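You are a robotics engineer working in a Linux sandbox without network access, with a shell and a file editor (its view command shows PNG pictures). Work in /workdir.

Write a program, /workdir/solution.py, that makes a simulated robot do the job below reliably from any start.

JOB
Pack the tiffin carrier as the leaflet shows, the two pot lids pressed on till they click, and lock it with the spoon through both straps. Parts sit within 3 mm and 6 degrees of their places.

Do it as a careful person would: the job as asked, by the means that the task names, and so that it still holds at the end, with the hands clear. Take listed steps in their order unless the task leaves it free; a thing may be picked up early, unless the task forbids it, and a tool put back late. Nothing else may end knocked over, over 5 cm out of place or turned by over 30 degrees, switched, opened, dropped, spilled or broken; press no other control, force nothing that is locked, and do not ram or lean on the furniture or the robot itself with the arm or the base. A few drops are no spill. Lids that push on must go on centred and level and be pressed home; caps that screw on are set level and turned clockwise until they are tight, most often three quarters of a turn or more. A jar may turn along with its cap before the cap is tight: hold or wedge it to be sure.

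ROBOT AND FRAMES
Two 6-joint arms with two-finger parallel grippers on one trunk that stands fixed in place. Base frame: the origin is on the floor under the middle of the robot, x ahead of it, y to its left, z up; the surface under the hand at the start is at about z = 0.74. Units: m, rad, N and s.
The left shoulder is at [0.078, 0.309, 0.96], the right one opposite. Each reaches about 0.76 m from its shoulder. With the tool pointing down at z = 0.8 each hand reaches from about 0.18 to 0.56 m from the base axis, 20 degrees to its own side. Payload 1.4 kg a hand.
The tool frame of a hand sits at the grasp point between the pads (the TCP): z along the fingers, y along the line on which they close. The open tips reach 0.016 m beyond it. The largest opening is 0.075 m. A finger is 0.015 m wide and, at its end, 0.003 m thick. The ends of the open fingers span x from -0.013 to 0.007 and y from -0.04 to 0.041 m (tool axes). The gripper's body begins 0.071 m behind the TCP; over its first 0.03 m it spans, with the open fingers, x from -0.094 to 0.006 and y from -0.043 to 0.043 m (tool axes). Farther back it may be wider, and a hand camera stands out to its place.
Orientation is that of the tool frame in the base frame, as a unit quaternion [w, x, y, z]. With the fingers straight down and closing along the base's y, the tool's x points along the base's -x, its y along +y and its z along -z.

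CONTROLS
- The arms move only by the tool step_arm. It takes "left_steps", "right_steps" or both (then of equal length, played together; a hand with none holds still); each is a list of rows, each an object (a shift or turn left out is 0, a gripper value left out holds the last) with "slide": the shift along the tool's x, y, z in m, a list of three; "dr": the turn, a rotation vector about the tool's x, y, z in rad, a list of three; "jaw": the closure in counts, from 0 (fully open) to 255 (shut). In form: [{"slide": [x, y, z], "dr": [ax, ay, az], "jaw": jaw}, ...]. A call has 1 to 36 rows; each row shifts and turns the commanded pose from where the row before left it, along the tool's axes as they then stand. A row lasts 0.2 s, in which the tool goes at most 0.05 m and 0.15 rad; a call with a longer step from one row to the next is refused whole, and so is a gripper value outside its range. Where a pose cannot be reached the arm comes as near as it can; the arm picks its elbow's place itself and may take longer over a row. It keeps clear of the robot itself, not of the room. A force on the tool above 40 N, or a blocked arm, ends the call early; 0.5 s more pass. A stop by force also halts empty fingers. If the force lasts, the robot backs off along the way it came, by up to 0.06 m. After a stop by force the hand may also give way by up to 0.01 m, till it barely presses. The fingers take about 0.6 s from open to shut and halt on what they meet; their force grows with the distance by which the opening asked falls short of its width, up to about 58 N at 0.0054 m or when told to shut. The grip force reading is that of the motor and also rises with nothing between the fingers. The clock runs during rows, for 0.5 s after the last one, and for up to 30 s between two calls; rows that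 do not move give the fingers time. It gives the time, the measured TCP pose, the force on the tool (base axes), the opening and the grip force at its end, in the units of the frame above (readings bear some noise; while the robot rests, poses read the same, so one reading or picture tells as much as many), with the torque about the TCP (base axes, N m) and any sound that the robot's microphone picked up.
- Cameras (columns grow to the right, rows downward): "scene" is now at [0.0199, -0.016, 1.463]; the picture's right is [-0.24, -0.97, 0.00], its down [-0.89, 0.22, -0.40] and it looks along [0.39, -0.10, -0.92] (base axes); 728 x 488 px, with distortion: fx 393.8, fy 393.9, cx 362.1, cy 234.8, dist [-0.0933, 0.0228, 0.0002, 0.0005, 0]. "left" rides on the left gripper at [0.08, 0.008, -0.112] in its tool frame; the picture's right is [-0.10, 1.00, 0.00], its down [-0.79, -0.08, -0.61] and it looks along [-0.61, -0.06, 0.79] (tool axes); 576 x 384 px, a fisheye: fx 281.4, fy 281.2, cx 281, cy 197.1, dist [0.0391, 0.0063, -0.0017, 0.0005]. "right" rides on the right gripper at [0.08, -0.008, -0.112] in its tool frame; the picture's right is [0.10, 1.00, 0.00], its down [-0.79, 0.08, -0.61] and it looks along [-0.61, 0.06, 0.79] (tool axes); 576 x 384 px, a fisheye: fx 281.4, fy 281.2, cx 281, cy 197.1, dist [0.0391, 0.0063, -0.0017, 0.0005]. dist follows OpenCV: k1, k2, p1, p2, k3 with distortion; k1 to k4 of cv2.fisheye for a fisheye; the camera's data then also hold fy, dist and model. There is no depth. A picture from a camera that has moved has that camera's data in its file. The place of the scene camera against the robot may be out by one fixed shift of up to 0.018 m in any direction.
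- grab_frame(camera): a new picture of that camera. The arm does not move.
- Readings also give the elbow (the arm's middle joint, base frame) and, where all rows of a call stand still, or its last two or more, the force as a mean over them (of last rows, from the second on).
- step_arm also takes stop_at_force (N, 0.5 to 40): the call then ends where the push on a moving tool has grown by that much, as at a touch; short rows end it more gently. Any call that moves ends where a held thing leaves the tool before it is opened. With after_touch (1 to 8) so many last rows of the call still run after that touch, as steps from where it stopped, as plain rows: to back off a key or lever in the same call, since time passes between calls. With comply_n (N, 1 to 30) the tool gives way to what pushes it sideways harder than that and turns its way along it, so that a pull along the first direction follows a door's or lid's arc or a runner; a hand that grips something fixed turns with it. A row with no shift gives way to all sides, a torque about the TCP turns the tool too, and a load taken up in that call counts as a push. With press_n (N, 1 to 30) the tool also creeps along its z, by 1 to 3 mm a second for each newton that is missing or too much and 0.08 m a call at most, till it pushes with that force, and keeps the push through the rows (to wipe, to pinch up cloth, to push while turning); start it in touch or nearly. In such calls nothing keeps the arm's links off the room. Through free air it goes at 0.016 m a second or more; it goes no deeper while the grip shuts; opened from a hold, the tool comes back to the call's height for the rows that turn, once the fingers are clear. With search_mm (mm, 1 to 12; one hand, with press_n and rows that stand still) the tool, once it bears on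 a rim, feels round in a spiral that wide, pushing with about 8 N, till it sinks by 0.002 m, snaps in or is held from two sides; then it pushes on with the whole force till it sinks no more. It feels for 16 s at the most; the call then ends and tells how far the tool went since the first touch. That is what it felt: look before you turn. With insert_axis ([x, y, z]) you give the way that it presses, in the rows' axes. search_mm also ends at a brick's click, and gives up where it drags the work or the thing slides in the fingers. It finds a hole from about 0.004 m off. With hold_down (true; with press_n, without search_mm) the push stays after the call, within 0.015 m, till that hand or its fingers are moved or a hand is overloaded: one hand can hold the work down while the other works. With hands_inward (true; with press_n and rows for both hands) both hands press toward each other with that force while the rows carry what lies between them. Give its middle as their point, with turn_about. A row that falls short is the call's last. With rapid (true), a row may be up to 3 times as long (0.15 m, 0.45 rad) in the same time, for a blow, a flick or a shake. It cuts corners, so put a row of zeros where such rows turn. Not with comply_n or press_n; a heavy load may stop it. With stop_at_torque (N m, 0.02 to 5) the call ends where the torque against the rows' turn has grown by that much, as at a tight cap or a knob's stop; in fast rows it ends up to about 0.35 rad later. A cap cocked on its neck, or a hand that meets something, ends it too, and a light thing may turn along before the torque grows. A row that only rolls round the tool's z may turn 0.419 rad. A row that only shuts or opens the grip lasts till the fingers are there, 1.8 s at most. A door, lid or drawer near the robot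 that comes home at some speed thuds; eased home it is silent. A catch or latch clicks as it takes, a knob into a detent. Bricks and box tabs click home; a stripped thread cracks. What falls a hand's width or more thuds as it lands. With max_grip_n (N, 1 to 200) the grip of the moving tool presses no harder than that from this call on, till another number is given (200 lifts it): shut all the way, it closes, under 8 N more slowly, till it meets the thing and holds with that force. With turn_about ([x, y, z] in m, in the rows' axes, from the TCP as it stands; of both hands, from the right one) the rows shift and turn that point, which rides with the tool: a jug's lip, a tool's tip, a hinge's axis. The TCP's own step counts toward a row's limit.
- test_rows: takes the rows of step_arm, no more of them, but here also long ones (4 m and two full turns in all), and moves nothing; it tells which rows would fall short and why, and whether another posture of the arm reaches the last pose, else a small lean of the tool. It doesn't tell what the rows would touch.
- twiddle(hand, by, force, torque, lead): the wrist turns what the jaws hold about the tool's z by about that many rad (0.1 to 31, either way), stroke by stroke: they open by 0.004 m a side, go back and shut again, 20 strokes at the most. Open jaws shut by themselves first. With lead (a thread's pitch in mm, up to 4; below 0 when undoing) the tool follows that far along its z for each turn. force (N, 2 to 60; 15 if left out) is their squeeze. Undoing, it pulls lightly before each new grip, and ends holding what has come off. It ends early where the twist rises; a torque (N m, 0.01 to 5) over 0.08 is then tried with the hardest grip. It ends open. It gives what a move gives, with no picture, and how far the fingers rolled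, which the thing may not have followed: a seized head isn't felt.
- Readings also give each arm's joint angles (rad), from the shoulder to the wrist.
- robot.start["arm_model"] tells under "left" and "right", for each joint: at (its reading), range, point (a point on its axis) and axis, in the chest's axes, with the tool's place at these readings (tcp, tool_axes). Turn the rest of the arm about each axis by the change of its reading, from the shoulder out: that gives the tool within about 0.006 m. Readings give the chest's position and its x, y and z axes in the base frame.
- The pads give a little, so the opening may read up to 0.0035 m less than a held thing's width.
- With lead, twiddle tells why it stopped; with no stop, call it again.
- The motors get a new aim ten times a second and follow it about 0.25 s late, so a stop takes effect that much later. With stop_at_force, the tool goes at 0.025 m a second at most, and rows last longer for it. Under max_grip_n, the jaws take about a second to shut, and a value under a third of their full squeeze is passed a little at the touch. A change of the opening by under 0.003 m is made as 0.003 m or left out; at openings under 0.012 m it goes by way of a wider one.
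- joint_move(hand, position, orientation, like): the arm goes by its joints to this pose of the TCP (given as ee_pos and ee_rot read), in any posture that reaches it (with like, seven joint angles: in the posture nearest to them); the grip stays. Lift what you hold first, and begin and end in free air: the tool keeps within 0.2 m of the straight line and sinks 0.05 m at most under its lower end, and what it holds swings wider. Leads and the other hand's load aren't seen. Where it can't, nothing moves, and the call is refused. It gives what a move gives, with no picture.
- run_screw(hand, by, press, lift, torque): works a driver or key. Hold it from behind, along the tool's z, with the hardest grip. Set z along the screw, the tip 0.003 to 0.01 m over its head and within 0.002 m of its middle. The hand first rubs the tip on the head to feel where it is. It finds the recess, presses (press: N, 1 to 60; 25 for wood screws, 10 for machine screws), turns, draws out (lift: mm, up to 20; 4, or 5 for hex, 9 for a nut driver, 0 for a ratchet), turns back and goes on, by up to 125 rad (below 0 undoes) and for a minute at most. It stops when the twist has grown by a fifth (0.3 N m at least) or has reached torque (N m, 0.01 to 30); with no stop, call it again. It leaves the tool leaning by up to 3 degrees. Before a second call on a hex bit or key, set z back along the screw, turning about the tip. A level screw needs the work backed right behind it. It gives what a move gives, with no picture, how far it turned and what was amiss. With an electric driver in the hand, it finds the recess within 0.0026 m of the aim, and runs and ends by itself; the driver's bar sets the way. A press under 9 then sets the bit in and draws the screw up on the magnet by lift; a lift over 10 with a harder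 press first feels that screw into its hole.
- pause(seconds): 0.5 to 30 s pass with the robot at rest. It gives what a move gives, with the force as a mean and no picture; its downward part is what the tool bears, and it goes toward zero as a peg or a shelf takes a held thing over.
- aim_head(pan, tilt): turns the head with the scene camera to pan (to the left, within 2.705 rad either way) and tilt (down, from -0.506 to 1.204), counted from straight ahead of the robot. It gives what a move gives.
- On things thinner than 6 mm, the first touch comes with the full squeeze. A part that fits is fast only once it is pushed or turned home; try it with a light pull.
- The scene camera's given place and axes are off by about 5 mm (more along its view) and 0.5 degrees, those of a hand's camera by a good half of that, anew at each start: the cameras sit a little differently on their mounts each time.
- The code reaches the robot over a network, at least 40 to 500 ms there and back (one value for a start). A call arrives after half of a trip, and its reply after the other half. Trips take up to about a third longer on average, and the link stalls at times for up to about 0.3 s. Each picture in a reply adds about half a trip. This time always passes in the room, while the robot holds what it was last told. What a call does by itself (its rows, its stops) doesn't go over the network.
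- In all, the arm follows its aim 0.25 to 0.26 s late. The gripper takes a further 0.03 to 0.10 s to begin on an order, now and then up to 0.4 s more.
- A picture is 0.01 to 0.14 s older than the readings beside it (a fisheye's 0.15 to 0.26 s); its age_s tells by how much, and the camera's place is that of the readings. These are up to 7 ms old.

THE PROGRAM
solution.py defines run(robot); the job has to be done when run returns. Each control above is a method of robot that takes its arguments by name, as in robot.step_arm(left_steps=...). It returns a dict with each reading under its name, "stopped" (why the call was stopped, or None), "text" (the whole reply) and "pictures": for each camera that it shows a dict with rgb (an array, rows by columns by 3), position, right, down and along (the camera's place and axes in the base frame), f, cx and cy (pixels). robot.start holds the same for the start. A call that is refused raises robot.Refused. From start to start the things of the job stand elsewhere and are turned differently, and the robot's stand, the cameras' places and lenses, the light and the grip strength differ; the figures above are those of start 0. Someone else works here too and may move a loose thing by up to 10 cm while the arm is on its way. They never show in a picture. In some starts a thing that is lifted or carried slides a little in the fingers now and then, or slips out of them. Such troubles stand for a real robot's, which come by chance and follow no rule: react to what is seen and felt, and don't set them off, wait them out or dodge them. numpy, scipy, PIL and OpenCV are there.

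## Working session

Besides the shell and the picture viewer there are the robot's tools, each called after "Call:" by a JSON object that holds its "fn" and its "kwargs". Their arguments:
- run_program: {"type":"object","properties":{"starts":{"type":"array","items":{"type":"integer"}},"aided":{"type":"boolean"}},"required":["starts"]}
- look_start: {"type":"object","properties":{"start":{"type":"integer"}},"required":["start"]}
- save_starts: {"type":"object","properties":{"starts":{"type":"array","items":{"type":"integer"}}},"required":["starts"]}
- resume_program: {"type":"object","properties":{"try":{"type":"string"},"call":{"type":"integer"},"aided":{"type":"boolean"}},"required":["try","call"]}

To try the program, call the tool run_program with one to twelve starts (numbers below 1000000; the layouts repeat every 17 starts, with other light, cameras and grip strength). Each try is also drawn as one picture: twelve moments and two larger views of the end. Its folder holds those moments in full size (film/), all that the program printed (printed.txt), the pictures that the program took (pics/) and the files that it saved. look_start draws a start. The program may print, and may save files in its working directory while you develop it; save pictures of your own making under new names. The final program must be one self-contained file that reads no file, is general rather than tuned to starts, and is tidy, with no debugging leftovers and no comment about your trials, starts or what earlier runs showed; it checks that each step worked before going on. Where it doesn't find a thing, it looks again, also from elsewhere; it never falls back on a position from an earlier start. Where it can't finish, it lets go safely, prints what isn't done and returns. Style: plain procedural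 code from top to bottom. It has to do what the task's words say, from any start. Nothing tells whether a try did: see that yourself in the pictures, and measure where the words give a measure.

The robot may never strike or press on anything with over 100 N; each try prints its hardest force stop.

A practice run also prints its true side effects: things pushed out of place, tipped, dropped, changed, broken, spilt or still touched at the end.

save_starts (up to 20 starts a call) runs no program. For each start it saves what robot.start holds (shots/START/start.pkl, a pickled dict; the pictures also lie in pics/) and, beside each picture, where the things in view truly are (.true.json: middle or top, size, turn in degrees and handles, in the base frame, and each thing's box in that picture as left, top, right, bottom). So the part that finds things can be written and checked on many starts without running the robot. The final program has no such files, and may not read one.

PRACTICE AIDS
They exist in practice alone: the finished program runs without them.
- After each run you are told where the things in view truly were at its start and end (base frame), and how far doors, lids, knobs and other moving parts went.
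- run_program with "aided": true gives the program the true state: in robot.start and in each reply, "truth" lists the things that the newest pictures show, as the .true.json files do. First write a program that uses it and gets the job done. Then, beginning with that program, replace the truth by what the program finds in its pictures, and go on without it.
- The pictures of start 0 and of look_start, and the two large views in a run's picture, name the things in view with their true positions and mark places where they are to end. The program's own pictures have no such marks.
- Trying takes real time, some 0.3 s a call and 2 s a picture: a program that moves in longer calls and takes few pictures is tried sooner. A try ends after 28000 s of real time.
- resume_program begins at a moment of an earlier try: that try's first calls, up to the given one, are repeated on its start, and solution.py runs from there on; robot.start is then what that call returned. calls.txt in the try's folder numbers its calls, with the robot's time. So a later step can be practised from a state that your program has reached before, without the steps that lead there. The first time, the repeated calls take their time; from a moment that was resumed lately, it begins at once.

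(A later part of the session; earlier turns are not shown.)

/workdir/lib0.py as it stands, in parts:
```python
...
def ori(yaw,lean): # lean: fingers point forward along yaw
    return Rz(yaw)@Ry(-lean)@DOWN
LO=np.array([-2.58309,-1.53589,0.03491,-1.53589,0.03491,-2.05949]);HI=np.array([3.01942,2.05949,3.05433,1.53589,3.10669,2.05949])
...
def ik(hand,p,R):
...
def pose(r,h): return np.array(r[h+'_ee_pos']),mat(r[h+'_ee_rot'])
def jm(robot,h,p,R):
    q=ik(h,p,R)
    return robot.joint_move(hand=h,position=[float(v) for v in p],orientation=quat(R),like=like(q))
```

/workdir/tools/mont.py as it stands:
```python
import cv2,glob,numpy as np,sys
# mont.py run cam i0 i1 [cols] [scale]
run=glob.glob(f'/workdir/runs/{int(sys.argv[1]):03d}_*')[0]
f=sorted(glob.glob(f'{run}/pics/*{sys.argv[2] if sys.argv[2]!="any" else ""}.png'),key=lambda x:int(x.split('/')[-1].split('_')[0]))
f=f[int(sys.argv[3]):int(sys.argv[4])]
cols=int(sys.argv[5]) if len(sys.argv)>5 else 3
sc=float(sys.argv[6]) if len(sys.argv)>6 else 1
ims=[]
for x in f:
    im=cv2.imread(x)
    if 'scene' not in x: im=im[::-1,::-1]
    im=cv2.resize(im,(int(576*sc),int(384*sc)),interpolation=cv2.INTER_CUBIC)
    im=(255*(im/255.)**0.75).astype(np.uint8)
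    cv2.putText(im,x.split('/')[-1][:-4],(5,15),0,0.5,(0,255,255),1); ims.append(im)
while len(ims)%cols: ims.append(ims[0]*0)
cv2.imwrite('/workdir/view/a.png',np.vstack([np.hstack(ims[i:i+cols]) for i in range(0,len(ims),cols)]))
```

View /workdir/view/b.png

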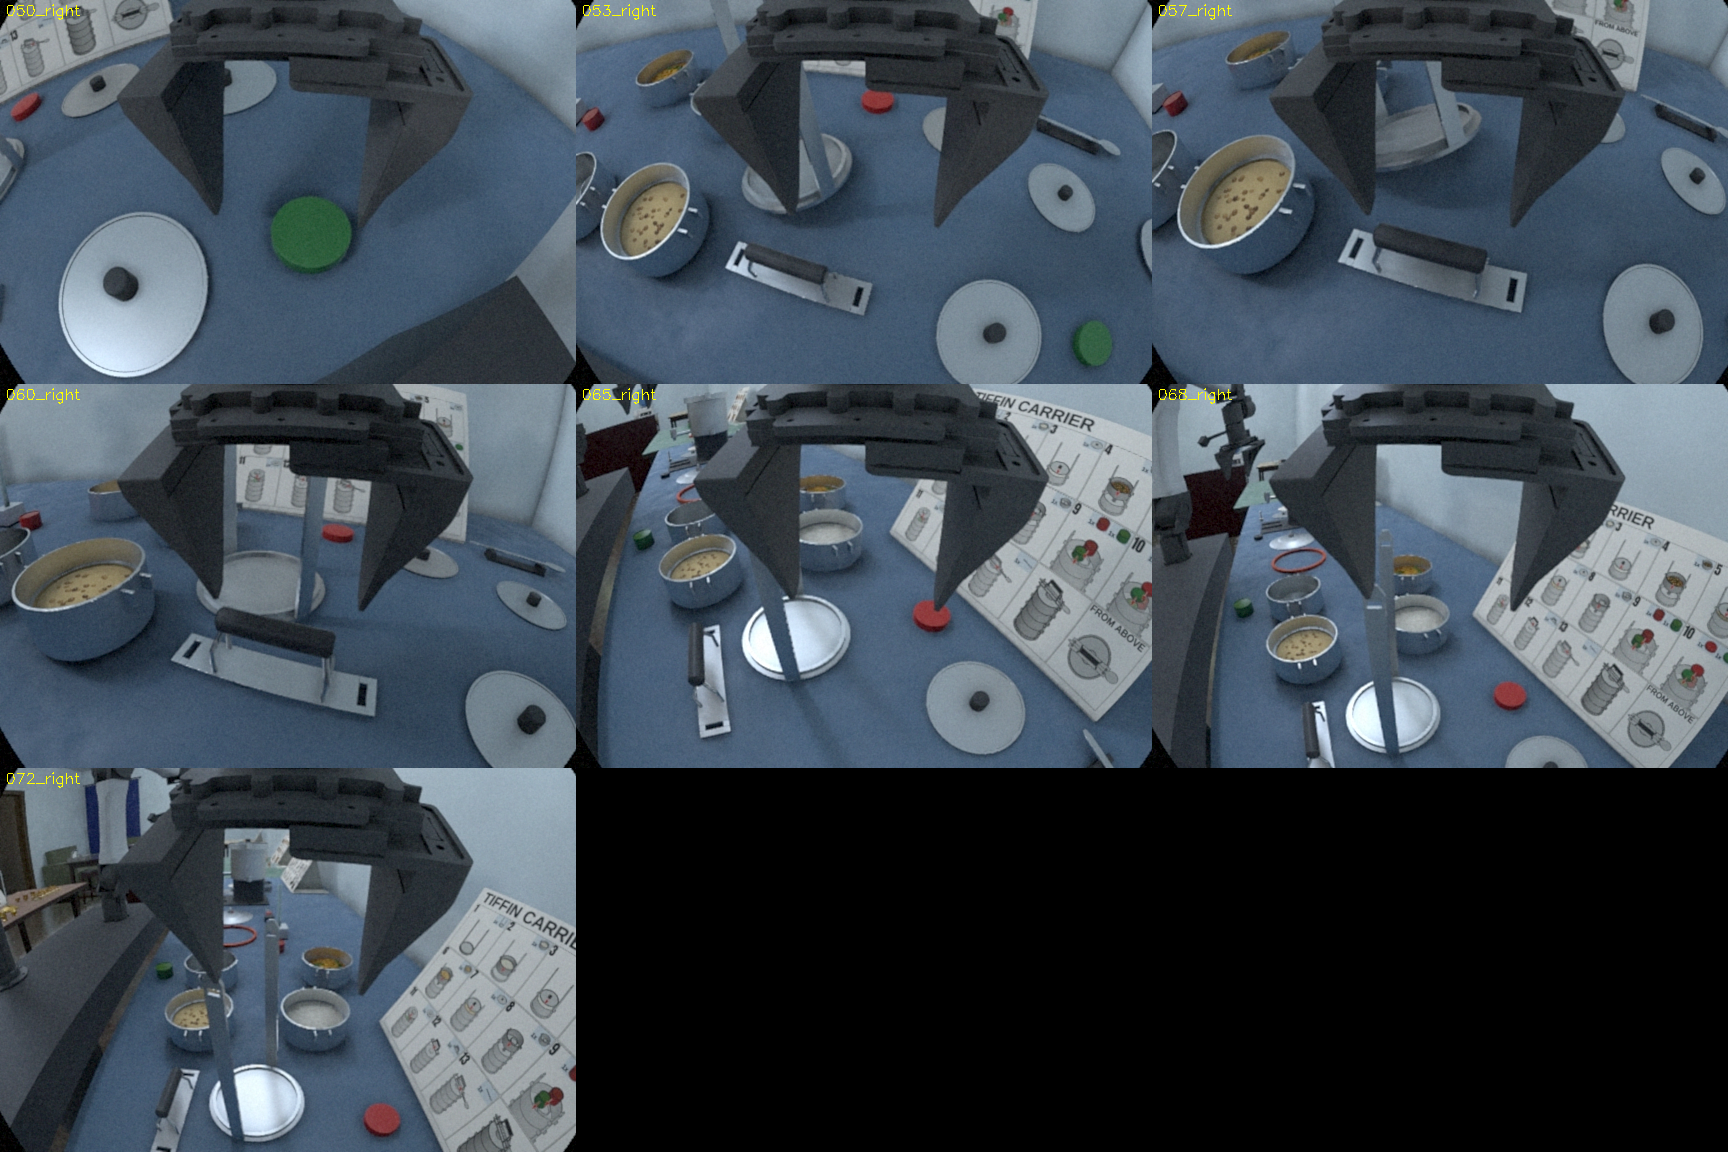

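View /workdir/view/a.png

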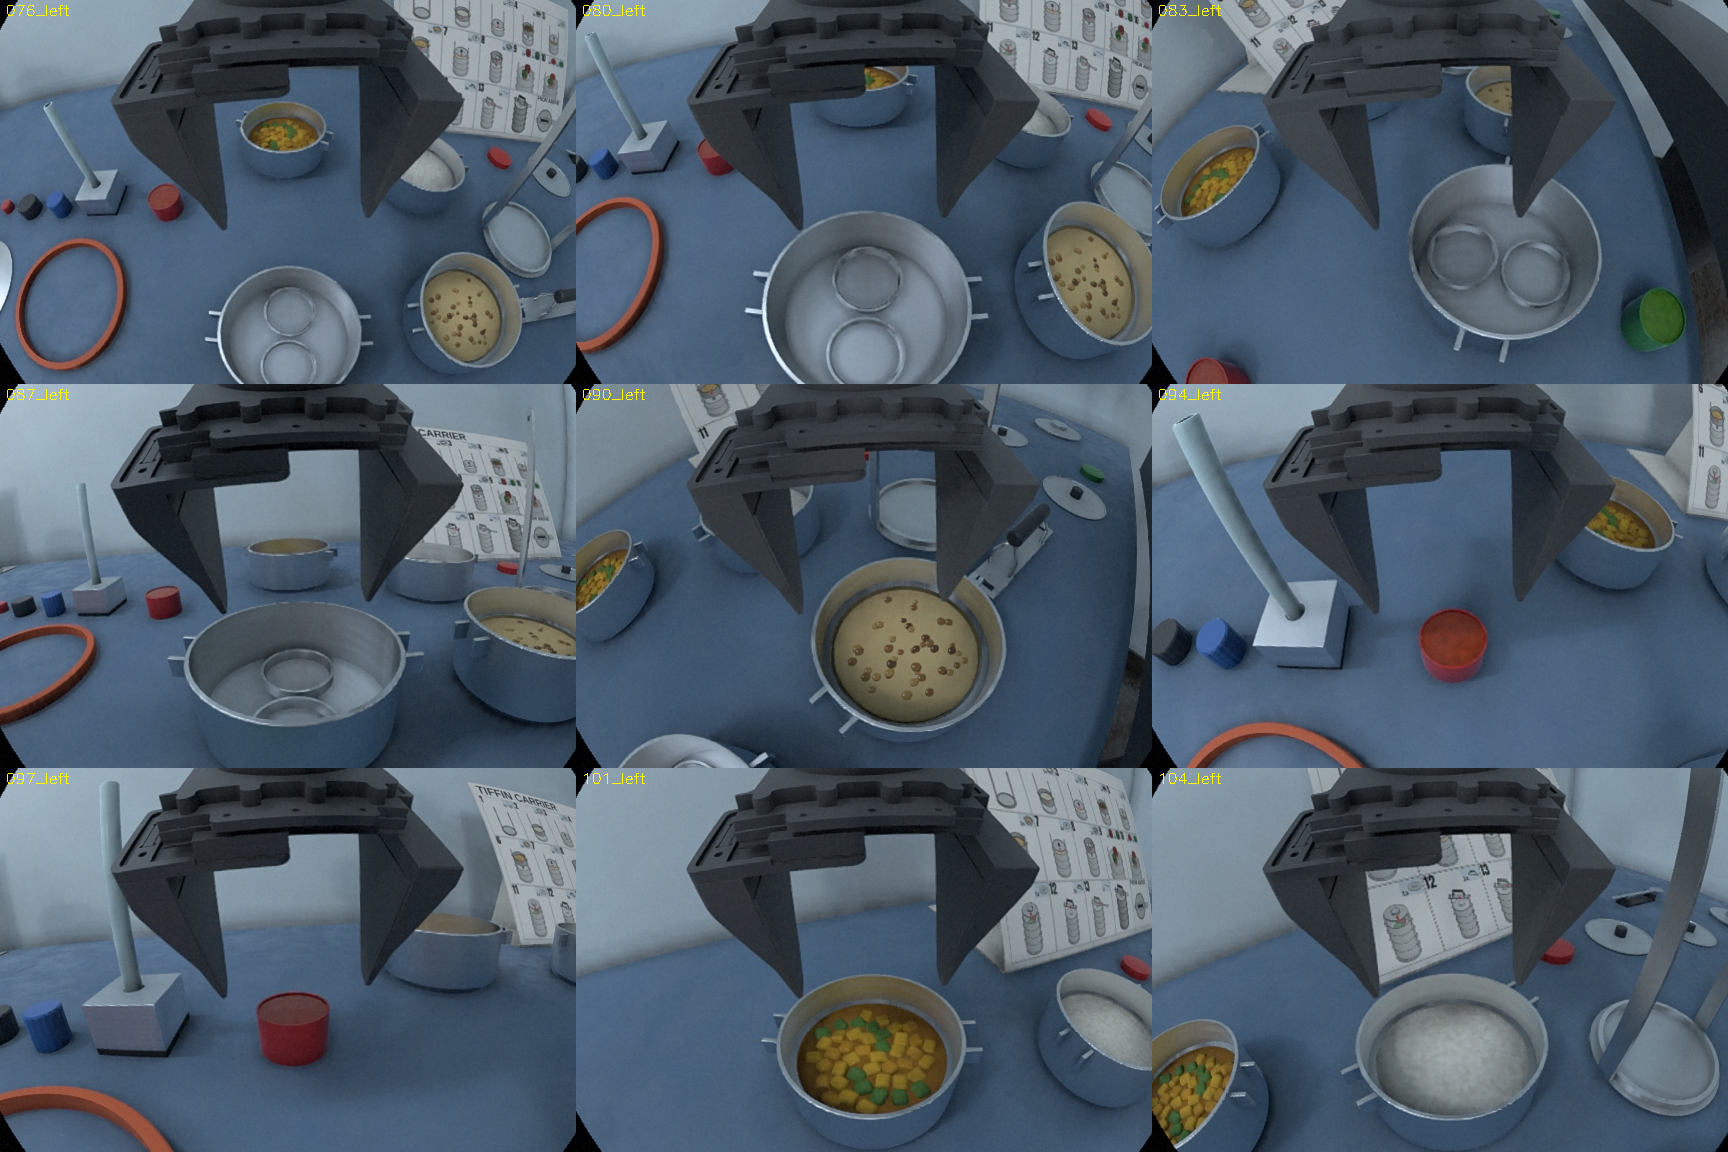

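```bash
cd /workdir
ls runs/004_start12/pics | head -8; cat runs/004_start12/pics/080_left.json; python - <<'E'
import cv2,numpy as np
def crop(f,x0,y0,x1,y1,s):
    im=cv2.imread('/workdir/runs/004_start12/pics/'+f)[::-1,::-1][y0:y1,x0:x1]
    im=cv2.resize(im,None,fx=s,fy=s,interpolation=cv2.INTER_CUBIC)
    return (255*(im/255.)**0.8).astype(np.uint8)
a=crop('068_right.png',190,135,290,255,5)
b=crop('087_left.png',155,205,455,384,4)[:600]
b=cv2.copyMakeBorder(b,0,600-b.shape[0],0,0,0)
c=crop('060_right.png',160,210,400,345,4)
d=crop('065_right.png',140,185,325,320,4)
cv2.imwrite('/workdir/view/a.png',np.vstack([np.hstack([a,b]),np.hstack([c,d])]))
E
```

```text
000_left.json
000_left.png
000_right.json
000_right.png
000_scene.json
000_scene.png
006_right.json
006_right.png
{"position": [0.2716, 0.1865, 0.9363], "right": [0.1006, 0.9949, -0.0122], "down": [0.7844, -0.0717, 0.6162], "along": [0.6121, -0.0716, -0.7875], "f": 281.4, "cx": 281.0, "cy": 197.1, "fy": 281.2, "dist": [0.0391, 0.0063, -0.0017, 0.0005], "model": "fisheye", "age_s": 0.245}
```

View /workdir/view/a.png

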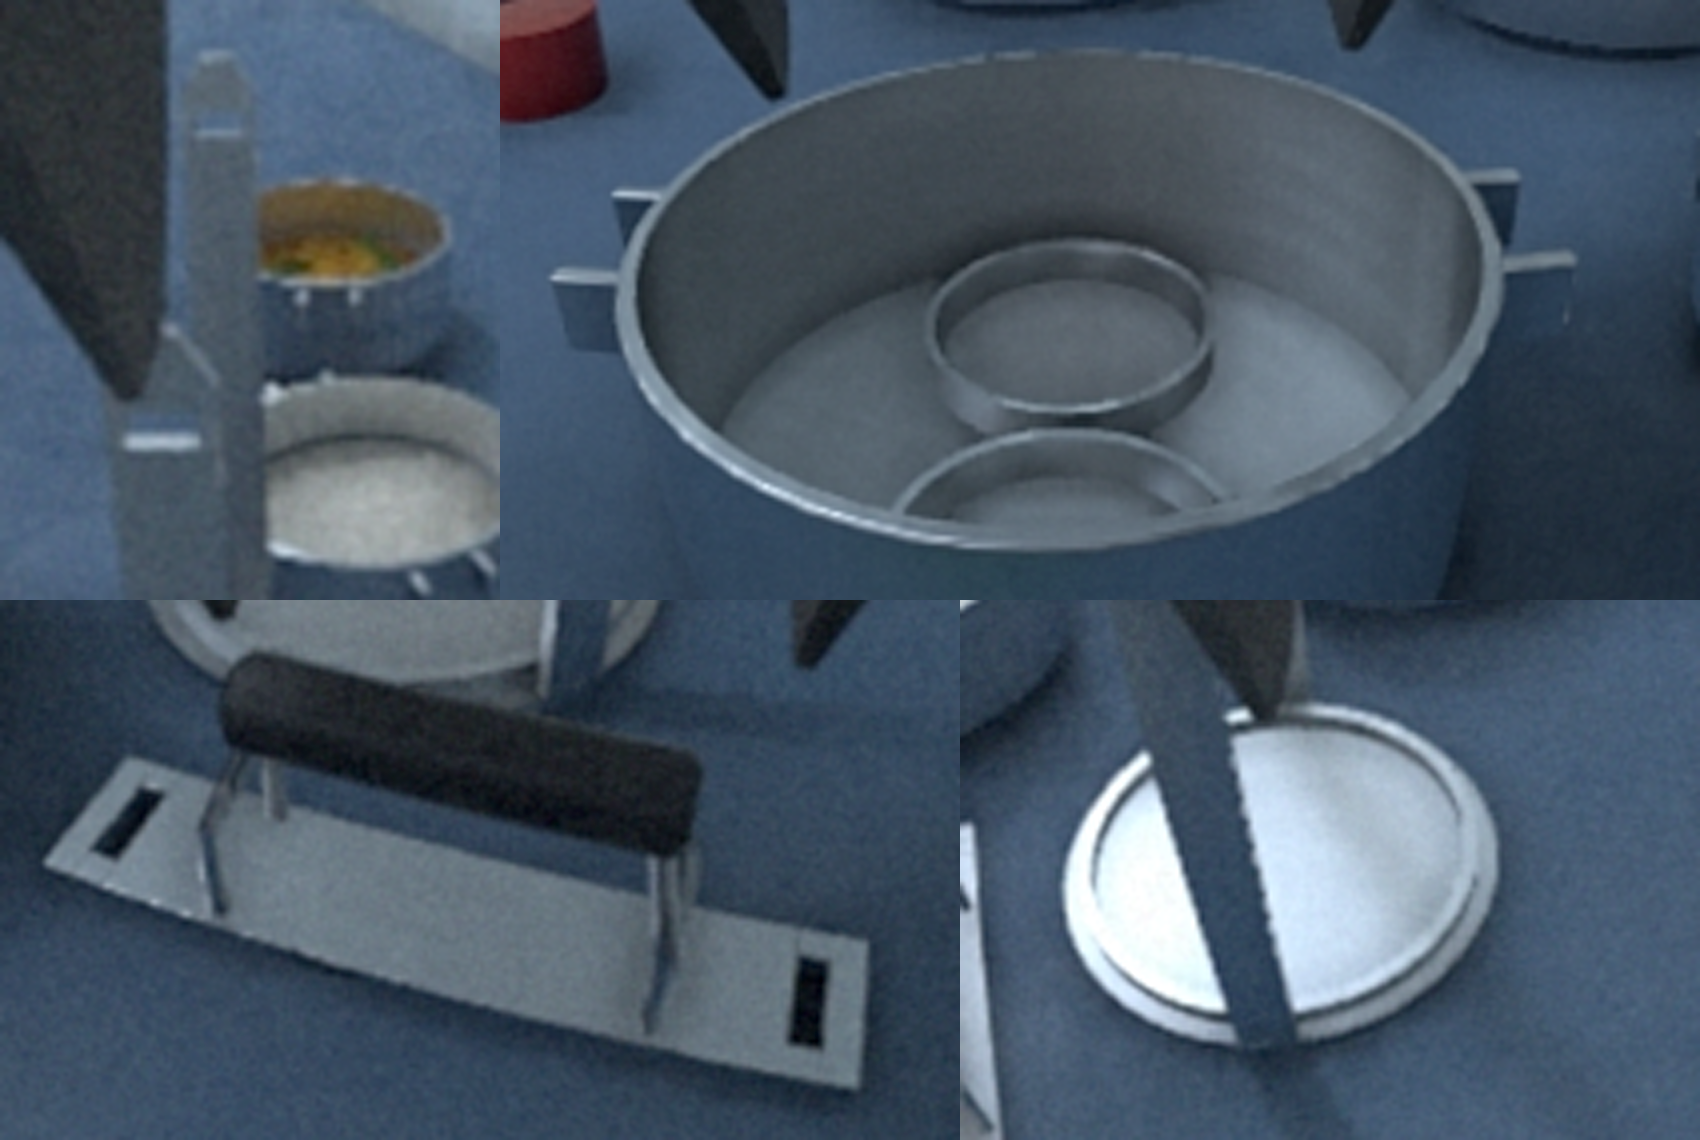

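```bash
mkdir -p /workdir/src; cd /workdir; cat > tools/vis0.py <<'E'
import numpy as np, cv2, json, glob, sys
from scipy.spatial.transform import Rotation as Ro
sys.path.insert(0,'/workdir')
np.set_printoptions(precision=4,suppress=True,linewidth=170)
def se3(R=np.eye(3),p=(0,0,0)):
    T=np.eye(4);T[:3,:3]=R;T[:3,3]=p;return T
def rot(v): return cv2.Rodrigues(np.array(v,float))[0]
def rvec(R): return Ro.from_matrix(R[:3,:3]).as_rotvec()
def inv(T): return se3(T[:3,:3].T,-T[:3,:3].T@T[:3,3])
def ap(T,P): return P@T[:3,:3].T+T[:3,3]
def ex(d): return se3(rot(d[3:]),d[:3])
def lg(T): return np.r_[T[:3,3],rvec(T)]
def load(f):
    j=json.load(open(f[:-4]+'.json')); j['rgb']=cv2.imread(f)[:,:,::-1].copy()
    R=np.array([j['right'],j['down'],j['along']]).T; u,_,v=np.linalg.svd(R)
    j['T']=se3(u@v,j['position']); j['name']=f.split('/')[-1][:-4]
    j['img']=cv2.GaussianBlur(j['rgb'].astype(np.float32),(0,0),0.8)
    return j
def project(pic,X):
    k=pic['dist']
    if pic['model']=='fisheye':
        r=np.hypot(X[...,0],X[...,1])+1e-12; t=np.arctan2(r,X[...,2]); t2=t*t
        s=t*(1+t2*(k[0]+t2*(k[1]+t2*(k[2]+t2*k[3]))))/r
        x,y=X[...,0]*s,X[...,1]*s
    else:
        z=np.maximum(X[...,2],1e-3); a,b=X[...,0]/z,X[...,1]/z; r2=a*a+b*b
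        s=1+r2*(k[0]+r2*(k[1]+r2*k[4]))
        x=a*s+2*k[2]*a*b+k[3]*(r2+2*a*a); y=b*s+k[2]*(r2+2*b*b)+2*k[3]*a*b
    return np.stack([pic['f']*x+pic['cx'],pic['fy']*y+pic['cy']],-1)
def rays(pic,uv):
    K=np.array([[pic['f'],0,pic['cx']],[0,pic['fy'],pic['cy']],[0,0,1]]); uv=np.array(uv,float).reshape(-1,1,2)
    xy=(cv2.fisheye.undistortPoints(uv,K,np.array(pic['dist'])) if pic['model']=='fisheye' else cv2.undistortPoints(uv,K,np.array(pic['dist']))).reshape(-1,2)
    d=np.c_[xy,np.ones(len(xy))]; return d/np.linalg.norm(d,axis=1)[:,None]
def circle(r,z,n=48,c=(0,0)):
    a=np.arange(n)*2*np.pi/n; co,si=np.cos(a),np.sin(a)
    return np.c_[c[0]+r*co,c[1]+r*si,np.full(n,z)],np.c_[-si,co,0*a]
def sample(img,uv):
    return cv2.remap(img,uv[...,0].astype(np.float32),uv[...,1].astype(np.float32),cv2.INTER_LINEAR,borderMode=cv2.BORDER_REPLICATE)
def gripmask(pics):
    g=np.array([p['rgb'].astype(float).mean(2) for p in pics]); b=np.array([p['rgb'][:,:,2].astype(float)-p['rgb'][:,:,0] for p in pics])
    m=((np.percentile(b,75,axis=0)<22)&(np.percentile(g,75,axis=0)<95)).astype(np.uint8)
    return cv2.dilate(cv2.morphologyEx(m,cv2.MORPH_OPEN,np.ones((2,2))),np.ones((9,9)))>0
def draw(pic,T,Ps,s=2,col=(0,255,255),im=None):
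    if im is None: im=cv2.resize((255*(pic['rgb'][:,:,::-1]/255.)**0.8).astype(np.uint8),None,fx=s,fy=s,interpolation=cv2.INTER_CUBIC)
    for P in Ps:
        X=ap(inv(T),P); X=X[X[:,2]>0.005]
        for u in project(pic,X):
            if abs(u).max()<2000: cv2.circle(im,tuple(np.round(((u+0.5)*s-0.5)*16).astype(int)),12,col,-1,cv2.LINE_AA,4)
    return im
E
cat > tools/cal0.py <<'E'
from vis0 import *
import pickle
things=dict(rice=(0.494,-0.006),curry=(0.567,0.172),chap=(0.307,0.014),empty=(0.312,0.181),l1=(0.248,-0.329),l2=(0.412,-0.447),l3=(0.5,-0.315),gp=(0.197,0.211),rp=(0.473,0.321),top=(0.328,-0.618),gl=(0.231,-0.442),rl=(0.541,-0.199))
P=[];Tn=[];W=[]
def add(k,r,z,w,n=64):
    p,t=circle(r,0.74+z,n,things[k]);P.append(p);Tn.append(t);W.append(np.tile(w,(n,1)))
for k in('rice','curry','chap','empty'): add(k,0.0565,0.051,(1,0,0))
for k in('l1','l2','l3'): add(k,0.0515,0.002,(1,0,0))
add('top',0.0565,0.008,(1,0,0)); add('gl',0.023,0.011,(0,1,-1),24); add('rl',0.023,0.011,(1,-0.5,-0.5),24); add('rp',0.02,0.026,(1,-0.5,-0.5),24); add('gp',0.02,0.026,(0,1,-1),24)
P=np.vstack(P);Tn=np.vstack(Tn);W=np.vstack(W).astype(float)
def geom(pic,T,mask):
    X=ap(inv(T),P); uv=project(pic,X); t=project(pic,ap(inv(T),P+1e-4*Tn))-uv; t/=np.linalg.norm(t,axis=1)[:,None]
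    n=np.c_[t[:,1],-t[:,0]]
    ok=(X[:,2]>0.02)&(uv[:,0]>3)&(uv[:,0]<572)&(uv[:,1]>3)&(uv[:,1]<380)
    ok[ok]=~mask[uv[ok,1].astype(int),uv[ok,0].astype(int)]
    return uv,n,ok
def score(pic,T,mask,img):
    uv,n,ok=geom(pic,T,mask); 
    if ok.sum()<5: return 0
    s=sample(img,uv[ok][:,None]+n[ok][:,None]*np.array([2,-2])[None,:,None]); g=((s[:,0]-s[:,1])*W[ok]).sum(1)
    return np.tanh(g/25).sum()
def refine(pic,T,mask,rs=(8,6,4,3,2,2,2)):
    T0=T
    for R in rs:
        uv,n,ok=geom(pic,T,mask); o=np.arange(-R-1,R+1.1,0.5)
        s=(sample(pic['img'],uv[ok][:,None]+n[ok][:,None]*o[None,:,None])*W[ok][:,None]).sum(2); g=s[:,2:]-s[:,:-2]; oo=o[1:-1]
        k=np.argmax(g[:,1:-1]*np.exp(-0.5*(oo[1:-1]/R)**2),1)+1; i=np.arange(len(k)); a,b,c=g[i,k-1],g[i,k],g[i,k+1]
        good=(b>4)&(b>=a)&(b>=c); d=oo[k]+0.5*np.clip(0.5*(a-c)/(a-2*b+c-1e-9),-.5,.5)
        J=np.stack([((project(pic,ap(inv(T@ex(np.eye(6)[j]*1e-5)),P[ok]))-uv[ok])*n[ok]).sum(1)/1e-5 for j in range(6)],1)
        x=np.zeros(6)
        for it in range(5):
            r=d-J@x; w=good/(1+(r/(0.25*R))**2)**2
            H=J.T@(J*w[:,None])+np.diag([1/0.02**2]*3+[1/0.1**2]*3); x=np.linalg.solve(H,J.T@(w*d))
        T=T@ex(x)
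    return T,np.sqrt((w*r*r).sum()/w.sum()),w.sum(),np.sqrt(np.diag(np.linalg.inv(H)))
if __name__=='__main__':
  out={}
  for h in('left','right'):
    pics=[load(f) for f in sorted(glob.glob(f'/workdir/runs/004_start12/pics/*{h}.png'))]
    mask=gripmask(pics); ims=[]
    mount=se3(np.eye(3),[0.08,0.008 if h=='left' else -0.008,-0.112]); s=1 if h=='left' else -1
    Rm=np.array([[-0.1*s,1,0],[-0.79,-0.08*s,-0.61],[-0.61,-0.06*s,0.79]]).T;u,_,v=np.linalg.svd(Rm);mount[:3,:3]=u@v
    rng=np.random.default_rng(0)
    for pic in pics:
        img=cv2.GaussianBlur(pic['img'],(0,0),2)
        cand=[pic['T']@ex(np.r_[rng.normal(0,0.005,3),rng.normal(0,0.04,3)]) for i in range(600)]
        sc=[score(pic,T,mask,img) for T in cand]; best=None
        for i in np.argsort(sc)[-6:]:
            try: r=refine(pic,cand[i],mask)
            except Exception as e: continue
            if best is None or r[2]>best[2]: best=r
        if best is None: continue
        T=best[0]; A=pic['T']@inv(mount); B=T@inv(mount)
        print(pic['name'],'tcp',A[:3,3].round(2),'dp',(1000*(B[:3,3]-A[:3,3])).round(1),'rot tool',np.degrees(rvec(inv(A)@B)).round(1),'base',np.degrees(rvec(B@inv(A))).round(1),'rms %.2f n %.0f'%best[1:3],'sd %.1f %.1f'%(best[3][:3].max()*1000,np.degrees(best[3][3:].max())))
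        out[pic['name']]=T
  pickle.dump(out,open('/workdir/view/cam4.pkl','wb'))
E
cd tools; time python cal0.py
```

```text
000_left tcp [0.27 0.04 0.98] dp [-3.5 -4.5  0.3] rot tool [ 0.5 -1.6 -1.4] base [-0.5 -1.6  1.4] rms 0.18 n 269 sd 0.6 0.1
076_left tcp [0.35 0.18 0.91] dp [-0.7 -0.5  3.2] rot tool [ 0.6 -1.8 -1.4] base [-0.6 -1.8  1.4] rms 0.19 n 160 sd 0.5 0.1
080_left tcp [0.35 0.18 0.82] dp [-1.1  0.2  3.2] rot tool [ 0.7 -2.  -1.3] base [-0.7 -2.   1.3] rms 0.21 n 92 sd 0.4 0.1
083_left tcp [0.35 0.18 0.82] dp [-1.2  0.3  2.1] rot tool [-1.2 -1.6 -1.4] base [-1.1 -1.6  1.4] rms 0.21 n 103 sd 0.4 0.1
087_left tcp [0.32 0.18 0.82] dp [-4.   0.4  4.9] rot tool [ 0.4 -1.3 -1.6] base [-1.2 -1.3  1. ] rms 0.20 n 105 sd 0.3 0.1
090_left tcp [0.33 0.02 0.82] dp [-0.7  0.1 -0.5] rot tool [-0.5 -1.5 -1.5] base [-0.8 -1.4  1.5] rms 0.26 n 134 sd 0.3 0.1
094_left tcp [0.48 0.32 0.8 ] dp [-1.1  5.   6.1] rot tool [-0.2 -1.9 -1.2] base [ 0.1 -1.9  1.2] rms 0.13 n 31 sd 12.7 2.9
097_left tcp [0.47 0.32 0.79] dp [8.3 2.7 0.3] rot tool [ 4.9 -4.5  1.6] base [-3.2 -4.5 -4.1] rms 0.19 n 20 sd 4.4 1.5
101_left tcp [0.57 0.17 0.83] dp [-2.5  2.8  5.5] rot tool [ 0.7 -0.8 -0.4] base [-1.  -0.6  0.2] rms 0.21 n 57 sd 0.7 0.2
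104_left tcp [ 0.5  -0.    0.84] dp [-6.1 -2.   2. ] rot tool [-0.8 -1.6 -1.2] base [-0.6 -1.5  1.4] rms 0.21 n 106 sd 0.6 0.2
000_right tcp [ 0.33 -0.22  0.98] dp [ 0.7 -5.1 -0.4] rot tool [ 1.7  0.3 -0.5] base [-1.7  0.3  0.5] rms 0.25 n 218 sd 0.7 0.1
006_right tcp [ 0.58 -0.36  0.93] dp [-5.1 -4.   3.7] rot tool [ 0.6 -0.  -1.3] base [-1.3 -0.   0.8] rms 0.14 n 12 sd 15.8 4.1
009_right tcp [ 0.58 -0.36  0.87] dp [-1.9 -6.1 -3. ] rot tool [0.2 1.5 0.2] base [-0.1  1.5 -0.2] rms 0.13 n 31 sd 5.8 1.3
012_right tcp [ 0.57 -0.3   0.86] dp [-3.  -5.7  0. ] rot tool [ 1.   0.7 -0.1] base [-1.1  0.2 -0.5] rms 0.21 n 70 sd 1.2 0.3
016_right tcp [ 0.6 -0.3  0.9] dp [-1.4 -0.9 -1.6] rot tool [ 0.6  0.8 -0.3] base [-1.   0.2 -0.1] rms 0.21 n 72 sd 1.9 0.2
019_right tcp [ 0.53 -0.42  0.86] dp [ 1.  -2.8 -7.7] rot tool [-0.7  1.1 -0.3] base [0.6 1.1 0.5] rms 0.22 n 38 sd 2.5 0.7
023_right tcp [ 0.53 -0.5   0.8 ] dp [-2.1  0.9 -2.1] rot tool [ 1.   1.6 -0.2] base [-0.5  1.8 -0.1] rms 0.11 n 34 sd 2.5 0.7
026_right tcp [ 0.51 -0.5   0.78] dp [-2.8  3.6 -4.8] rot tool [ 0.7  0.9 -0.1] base [-0.4  1.  -0.4] rms 0.12 n 38 sd 2.6 0.8
029_right tcp [ 0.51 -0.42  0.78] dp [-2.6  1.6 -4.5] rot tool [ 1.1  1.2 -0.2] base [-0.6  1.4 -0.6] rms 0.16 n 58 sd 0.6 0.2
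033_right tcp [ 0.5  -0.56  0.79] dp [  1.6   3.8 -11.8] rot tool [-1.   1.3  0.8] base [ 1.6  0.9 -0.1] rms 0.06 n 20 sd 12.8 2.7
036_right tcp [ 0.34 -0.62  0.8 ] dp [-0.6  4.1 -3.4] rot tool [ 0.4  1.7 -0.1] base [0.8 1.5 0.1] rms 0.18 n 79 sd 1.0 0.3
040_right tcp [ 0.33 -0.62  0.8 ] dp [-1.2  7.5 -6.6] rot tool [-0.1  1.9  0. ] base [1.3 1.4 0. ] rms 0.14 n 75 sd 0.6 0.2
043_right tcp [ 0.42 -0.45  0.79] dp [ 0.5  1.1 -0.8] rot tool [ 0.6  1.5 -0.5] base [-0.1  1.6  0.5] rms 0.19 n 82 sd 0.9 0.3
047_right tcp [ 0.41 -0.45  0.79] dp [-2.3  2.3 -3.8] rot tool [ 0.6  1.6 -0.1] base [-0.1  1.7 -0.3] rms 0.21 n 85 sd 0.4 0.2
050_right tcp [ 0.24 -0.44  0.78] dp [-0.8  3.4 -2.5] rot tool [ 0.1  0.5 -0.9] base [0.2 0.5 0.9] rms 0.21 n 83 sd 0.5 0.1
053_right tcp [ 0.29 -0.2   0.88] dp [ 1.2 -8.3  0.1] rot tool [ 1.7  0.5 -0.6] base [-1.7  0.5  0.7] rms 0.24 n 146 sd 0.4 0.1
057_right tcp [ 0.29 -0.15  0.83] dp [ 1.6 -9.8 -0.5] rot tool [ 1.8 -0.2 -0.6] base [-1.8 -0.2  0.6] rms 0.20 n 143 sd 0.3 0.1
060_right tcp [ 0.28 -0.15  0.82] dp [  1.7 -10.5  -1.7] rot tool [ 1.8 -0.4 -1. ] base [-2.  -0.4  0.3] rms 0.21 n 142 sd 0.5 0.1
065_right tcp [ 0.4  -0.25  0.9 ] dp [ 4.  -5.9 -1.6] rot tool [ 0.   1.9 -0.3] base [-1.6  1.2  0.3] rms 0.23 n 117 sd 0.8 0.1
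068_right tcp [ 0.38 -0.25  1.  ] dp [ 1.4 -0.5 -1.3] rot tool [ 0.3  2.2 -0.2] base [-1.9  1.   0. ] rms 0.26 n 104 sd 1.6 0.2
072_right tcp [ 0.41 -0.24  1.  ] dp [ 0.1  1.  -4.1] rot tool [-0.4  1.7  0.2] base [-1.5  0.9  0. ] rms 0.19 n 123 sd 1.7 0.2
real	0m4.636s
user	0m4.542s
sys	0m0.236s
```

```bash
cd /workdir; cat > rec.py <<'E'
import pickle,time
class Rec:
    """dev only: logs every call and reply"""
    def __init__(s,robot,path='log.pkl'):
        s.r=robot; s.start=robot.start; s.Refused=robot.Refused; s.f=open(path,'wb'); s.n=0
        pickle.dump(('start',{},robot.start),s.f); s.f.flush()
    def __getattr__(s,name):
        fn=getattr(s.r,name)
        def call(**k):
            t=time.time(); out=fn(**k); s.n+=1
            o={a:b for a,b in out.items()}; o['real']=time.time()-t
            pickle.dump((name,k,o),s.f); s.f.flush()
            return out
        return call
def read(path):
    out=[]
    with open(path,'rb') as f:
        while True:
            try: out.append(pickle.load(f))
            except Exception: return out
E
cat > solution.py <<'E'
import sys,os,time
sys.path.insert(0,'/workdir')
from lib0 import *
from rec import Rec
def run(robot):
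    robot=Rec(robot); rng=np.random.default_rng(1); t0=time.time()
    def go(h,p,R): return jm(robot,h,np.array(p),R)
    def pic(h): robot.pause(seconds=0.5); robot.grab_frame(camera=h)
    go('left',np.array([0.2,0.55,1.03]),ori(1.0,0.2))
    for h,s in(('right',-1),('left',1)):
        go(h,(0.3,0.35*s,1.05),ori(0,0.2))
        for low in (0,1):
            n=0
            while n<(16 if not low else 10):
                if low: p=np.array([rng.uniform(0.2,0.45),rng.uniform(0.42,0.55)*s if s<0 else rng.uniform(0.12,0.3),rng.uniform(0.85,0.95)]); yaw=rng.uniform(-0.3,1.2)*-s
                else: p=np.array([rng.uniform(0.2,0.5),rng.uniform(0.0,0.45)*s,rng.uniform(1.01,1.08)]); yaw=rng.uniform(-1.2,2.0)*-s
                R=Ro.from_rotvec([rng.normal(0,0.25),rng.normal(0,0.25),0]).as_matrix()@ori(yaw,0.1)
                q=ik(h,p,R)
                if q is None or np.any(q<LO+0.05) or np.any(q>HI-0.05): continue
                look=R@np.array([-0.61,0,0.79]); c=p+R@np.array([0.08,0,-0.112]); g=c+look*(0.75-c[2])/look[2]
                if look[2]>-0.6 or not(0.25<g[0]<0.6 and -0.5<g[1]<0.25): continue
                if low and n==0: go(h,(p[0],p[1],1.02),ori(0,0.3))
                try: go(h,p,R)
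                except robot.Refused as e: print(e); continue
                pic(h); n+=1
        go(h,(0.3,0.45*s if s<0 else 0.25,1.03),ori(0,0.2))
        go(h,(0.3,0.45*s if s<0 else 0.25,0.9),ori(-0.3*s,0.1))
        for ax in range(3):
            for d in (0.002,)*5+(-0.002,)*10+(0.002,)*5:
                robot.step_arm(**{h+'_steps':[{'slide':[float(v) for v in np.eye(3)[ax]*d]}]})
                if h=='right' and ax<2: robot.grab_frame(camera=h)
        for ax in range(3):
            for d in (0.01,)*3+(-0.01,)*6+(0.01,)*3:
                robot.step_arm(**{h+'_steps':[{'dr':[float(v) for v in np.eye(3)[ax]*d]}]})
        go(h,(0.3,0.45*s if s<0 else 0.25,1.03),ori(0,0.2))
        go(h,(0.2,0.55*s,1.03),ori(s,0.2))
    print(time.time()-t0)
E
```

```text
(no output)
```

Call:
{"fn": "run_program", "kwargs": {"starts": [12,29]}}

```text
start 12: the program ran to its end; ended at 296 s after 401 calls; force stops 0; side effects: none; picture: runs/005_start12/film.png
truly, at the start (base frame, m): tiffin frame middle [0.424, -0.16, 0.854], turned -97.0 degrees; rice tier middle [0.494, -0.006, 0.765], turned -94.0 degrees; inner lid middle [0.248, -0.329, 0.747], turned -173.0 degrees; curry tier middle [0.567, 0.172, 0.765], turned -116.0 degrees; inner lid middle [0.412, -0.447, 0.747], turned -84.0 degrees; chapati tier middle [0.307, 0.014, 0.765], turned -93.0 degrees; inner lid middle [0.5, -0.315, 0.747], turned -96.0 degrees; empty tier middle [0.312, 0.181, 0.765], turned -96.0 degrees; green chutney pot middle [0.197, 0.211, 0.753], turned 7.0 degrees; red pickle pot middle [0.473, 0.321, 0.753], turned -23.0 degrees; top lid middle [0.328, -0.618, 0.75], turned 29.0 degrees; carrying handle middle [0.284, -0.147, 0.764], turned -99.0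 degrees; locking spoon middle [0.526, -0.502, 0.756], turned -107.0 degrees; green pot lid middle [0.231, -0.442, 0.745], turned 72.0 degrees; red pot lid middle [0.541, -0.199, 0.745], turned 178.0 degrees; tiffin leaflet middle [0.7, -0.223, 0.873], turned -95.0 degrees
truly, at the end (base frame, m): tiffin frame middle [0.424, -0.16, 0.854], turned -97.0 degrees; rice tier middle [0.494, -0.006, 0.765], turned -94.0 degrees; inner lid middle [0.248, -0.329, 0.747], turned -173.0 degrees; curry tier middle [0.567, 0.172, 0.765], turned -116.0 degrees; inner lid middle [0.412, -0.447, 0.747], turned -84.0 degrees; chapati tier middle [0.307, 0.014, 0.765], turned -93.0 degrees; inner lid middle [0.5, -0.315, 0.747], turned -96.0 degrees; empty tier middle [0.312, 0.181, 0.765], turned -96.0 degrees; green chutney pot middle [0.197, 0.211, 0.753], turned 7.0 degrees; red pickle pot middle [0.473, 0.321, 0.753], turned -23.0 degrees; top lid middle [0.328, -0.618, 0.75], turned 29.0 degrees; carrying handle middle [0.284, -0.147, 0.764], turned -99.0 degrees; locking spoon middle [0.526, -0.502, 0.756], turned -107.0 degrees; green pot lid middle [0.231, -0.442, 0.745], turned 72.0 degrees; red pot lid middle [0.541, -0.199, 0.745], turned 178.0 degrees; urn lid middle [0.34, 0.62, 0.759], turned -90.0 degrees
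370.13545083999634

start 29: the program ran to its end; ended at 334 s after 401 calls; force stops 0; side effects: none; picture: runs/005_start29/film.png
truly, at the start (base frame, m): tiffin frame middle [0.424, -0.16, 0.854], turned -97.0 degrees; rice tier middle [0.494, -0.006, 0.765], turned -94.0 degrees; inner lid middle [0.248, -0.329, 0.747], turned -173.0 degrees; curry tier middle [0.567, 0.172, 0.765], turned -116.0 degrees; inner lid middle [0.412, -0.447, 0.747], turned -84.0 degrees; chapati tier middle [0.307, 0.014, 0.765], turned -93.0 degrees; inner lid middle [0.5, -0.315, 0.747], turned -96.0 degrees; empty tier middle [0.312, 0.181, 0.765], turned -96.0 degrees; green chutney pot middle [0.197, 0.211, 0.753], turned 7.0 degrees; red pickle pot middle [0.473, 0.321, 0.753], turned -23.0 degrees; top lid middle [0.328, -0.618, 0.75], turned 29.0 degrees; carrying handle middle [0.284, -0.147, 0.764], turned -99.0 degrees; locking spoon middle [0.526, -0.502, 0.756], turned -107.0 degrees; green pot lid middle [0.231, -0.442, 0.745], turned 72.0 degrees; red pot lid middle [0.541, -0.199, 0.745], turned 178.0 degrees; spoon rest middle [0.528, -0.498, 0.748], turned -107.0 degrees
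truly, at the end (base frame, m): tiffin frame middle [0.424, -0.16, 0.854], turned -97.0 degrees; rice tier middle [0.494, -0.006, 0.765], turned -94.0 degrees; inner lid middle [0.248, -0.329, 0.747], turned -173.0 degrees; curry tier middle [0.567, 0.172, 0.765], turned -116.0 degrees; inner lid middle [0.412, -0.447, 0.747], turned -84.0 degrees; chapati tier middle [0.307, 0.014, 0.765], turned -93.0 degrees; inner lid middle [0.5, -0.315, 0.747], turned -96.0 degrees; empty tier middle [0.312, 0.181, 0.765], turned -96.0 degrees; green chutney pot middle [0.197, 0.211, 0.753], turned 7.0 degrees; red pickle pot middle [0.473, 0.321, 0.753], turned -23.0 degrees; top lid middle [0.328, -0.618, 0.75], turned 29.0 degrees; carrying handle middle [0.284, -0.147, 0.764], turned -99.0 degrees; locking spoon middle [0.526, -0.502, 0.756], turned -107.0 degrees; green pot lid middle [0.231, -0.442, 0.745], turned 72.0 degrees; red pot lid middle [0.541, -0.199, 0.745], turned 178.0 degrees; urn lid middle [0.34, 0.62, 0.759], turned -90.0 degrees
401.1143112182617
```

```bash
cd /workdir; ls -la runs/00[56]*/log.pkl
```

```text
-rw-r--r-- 1 agent agent 64126782 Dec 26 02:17 runs/005_start12/log.pkl
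-rw-r--r-- 1 agent agent 64126450 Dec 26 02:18 runs/005_start29/log.pkl
```

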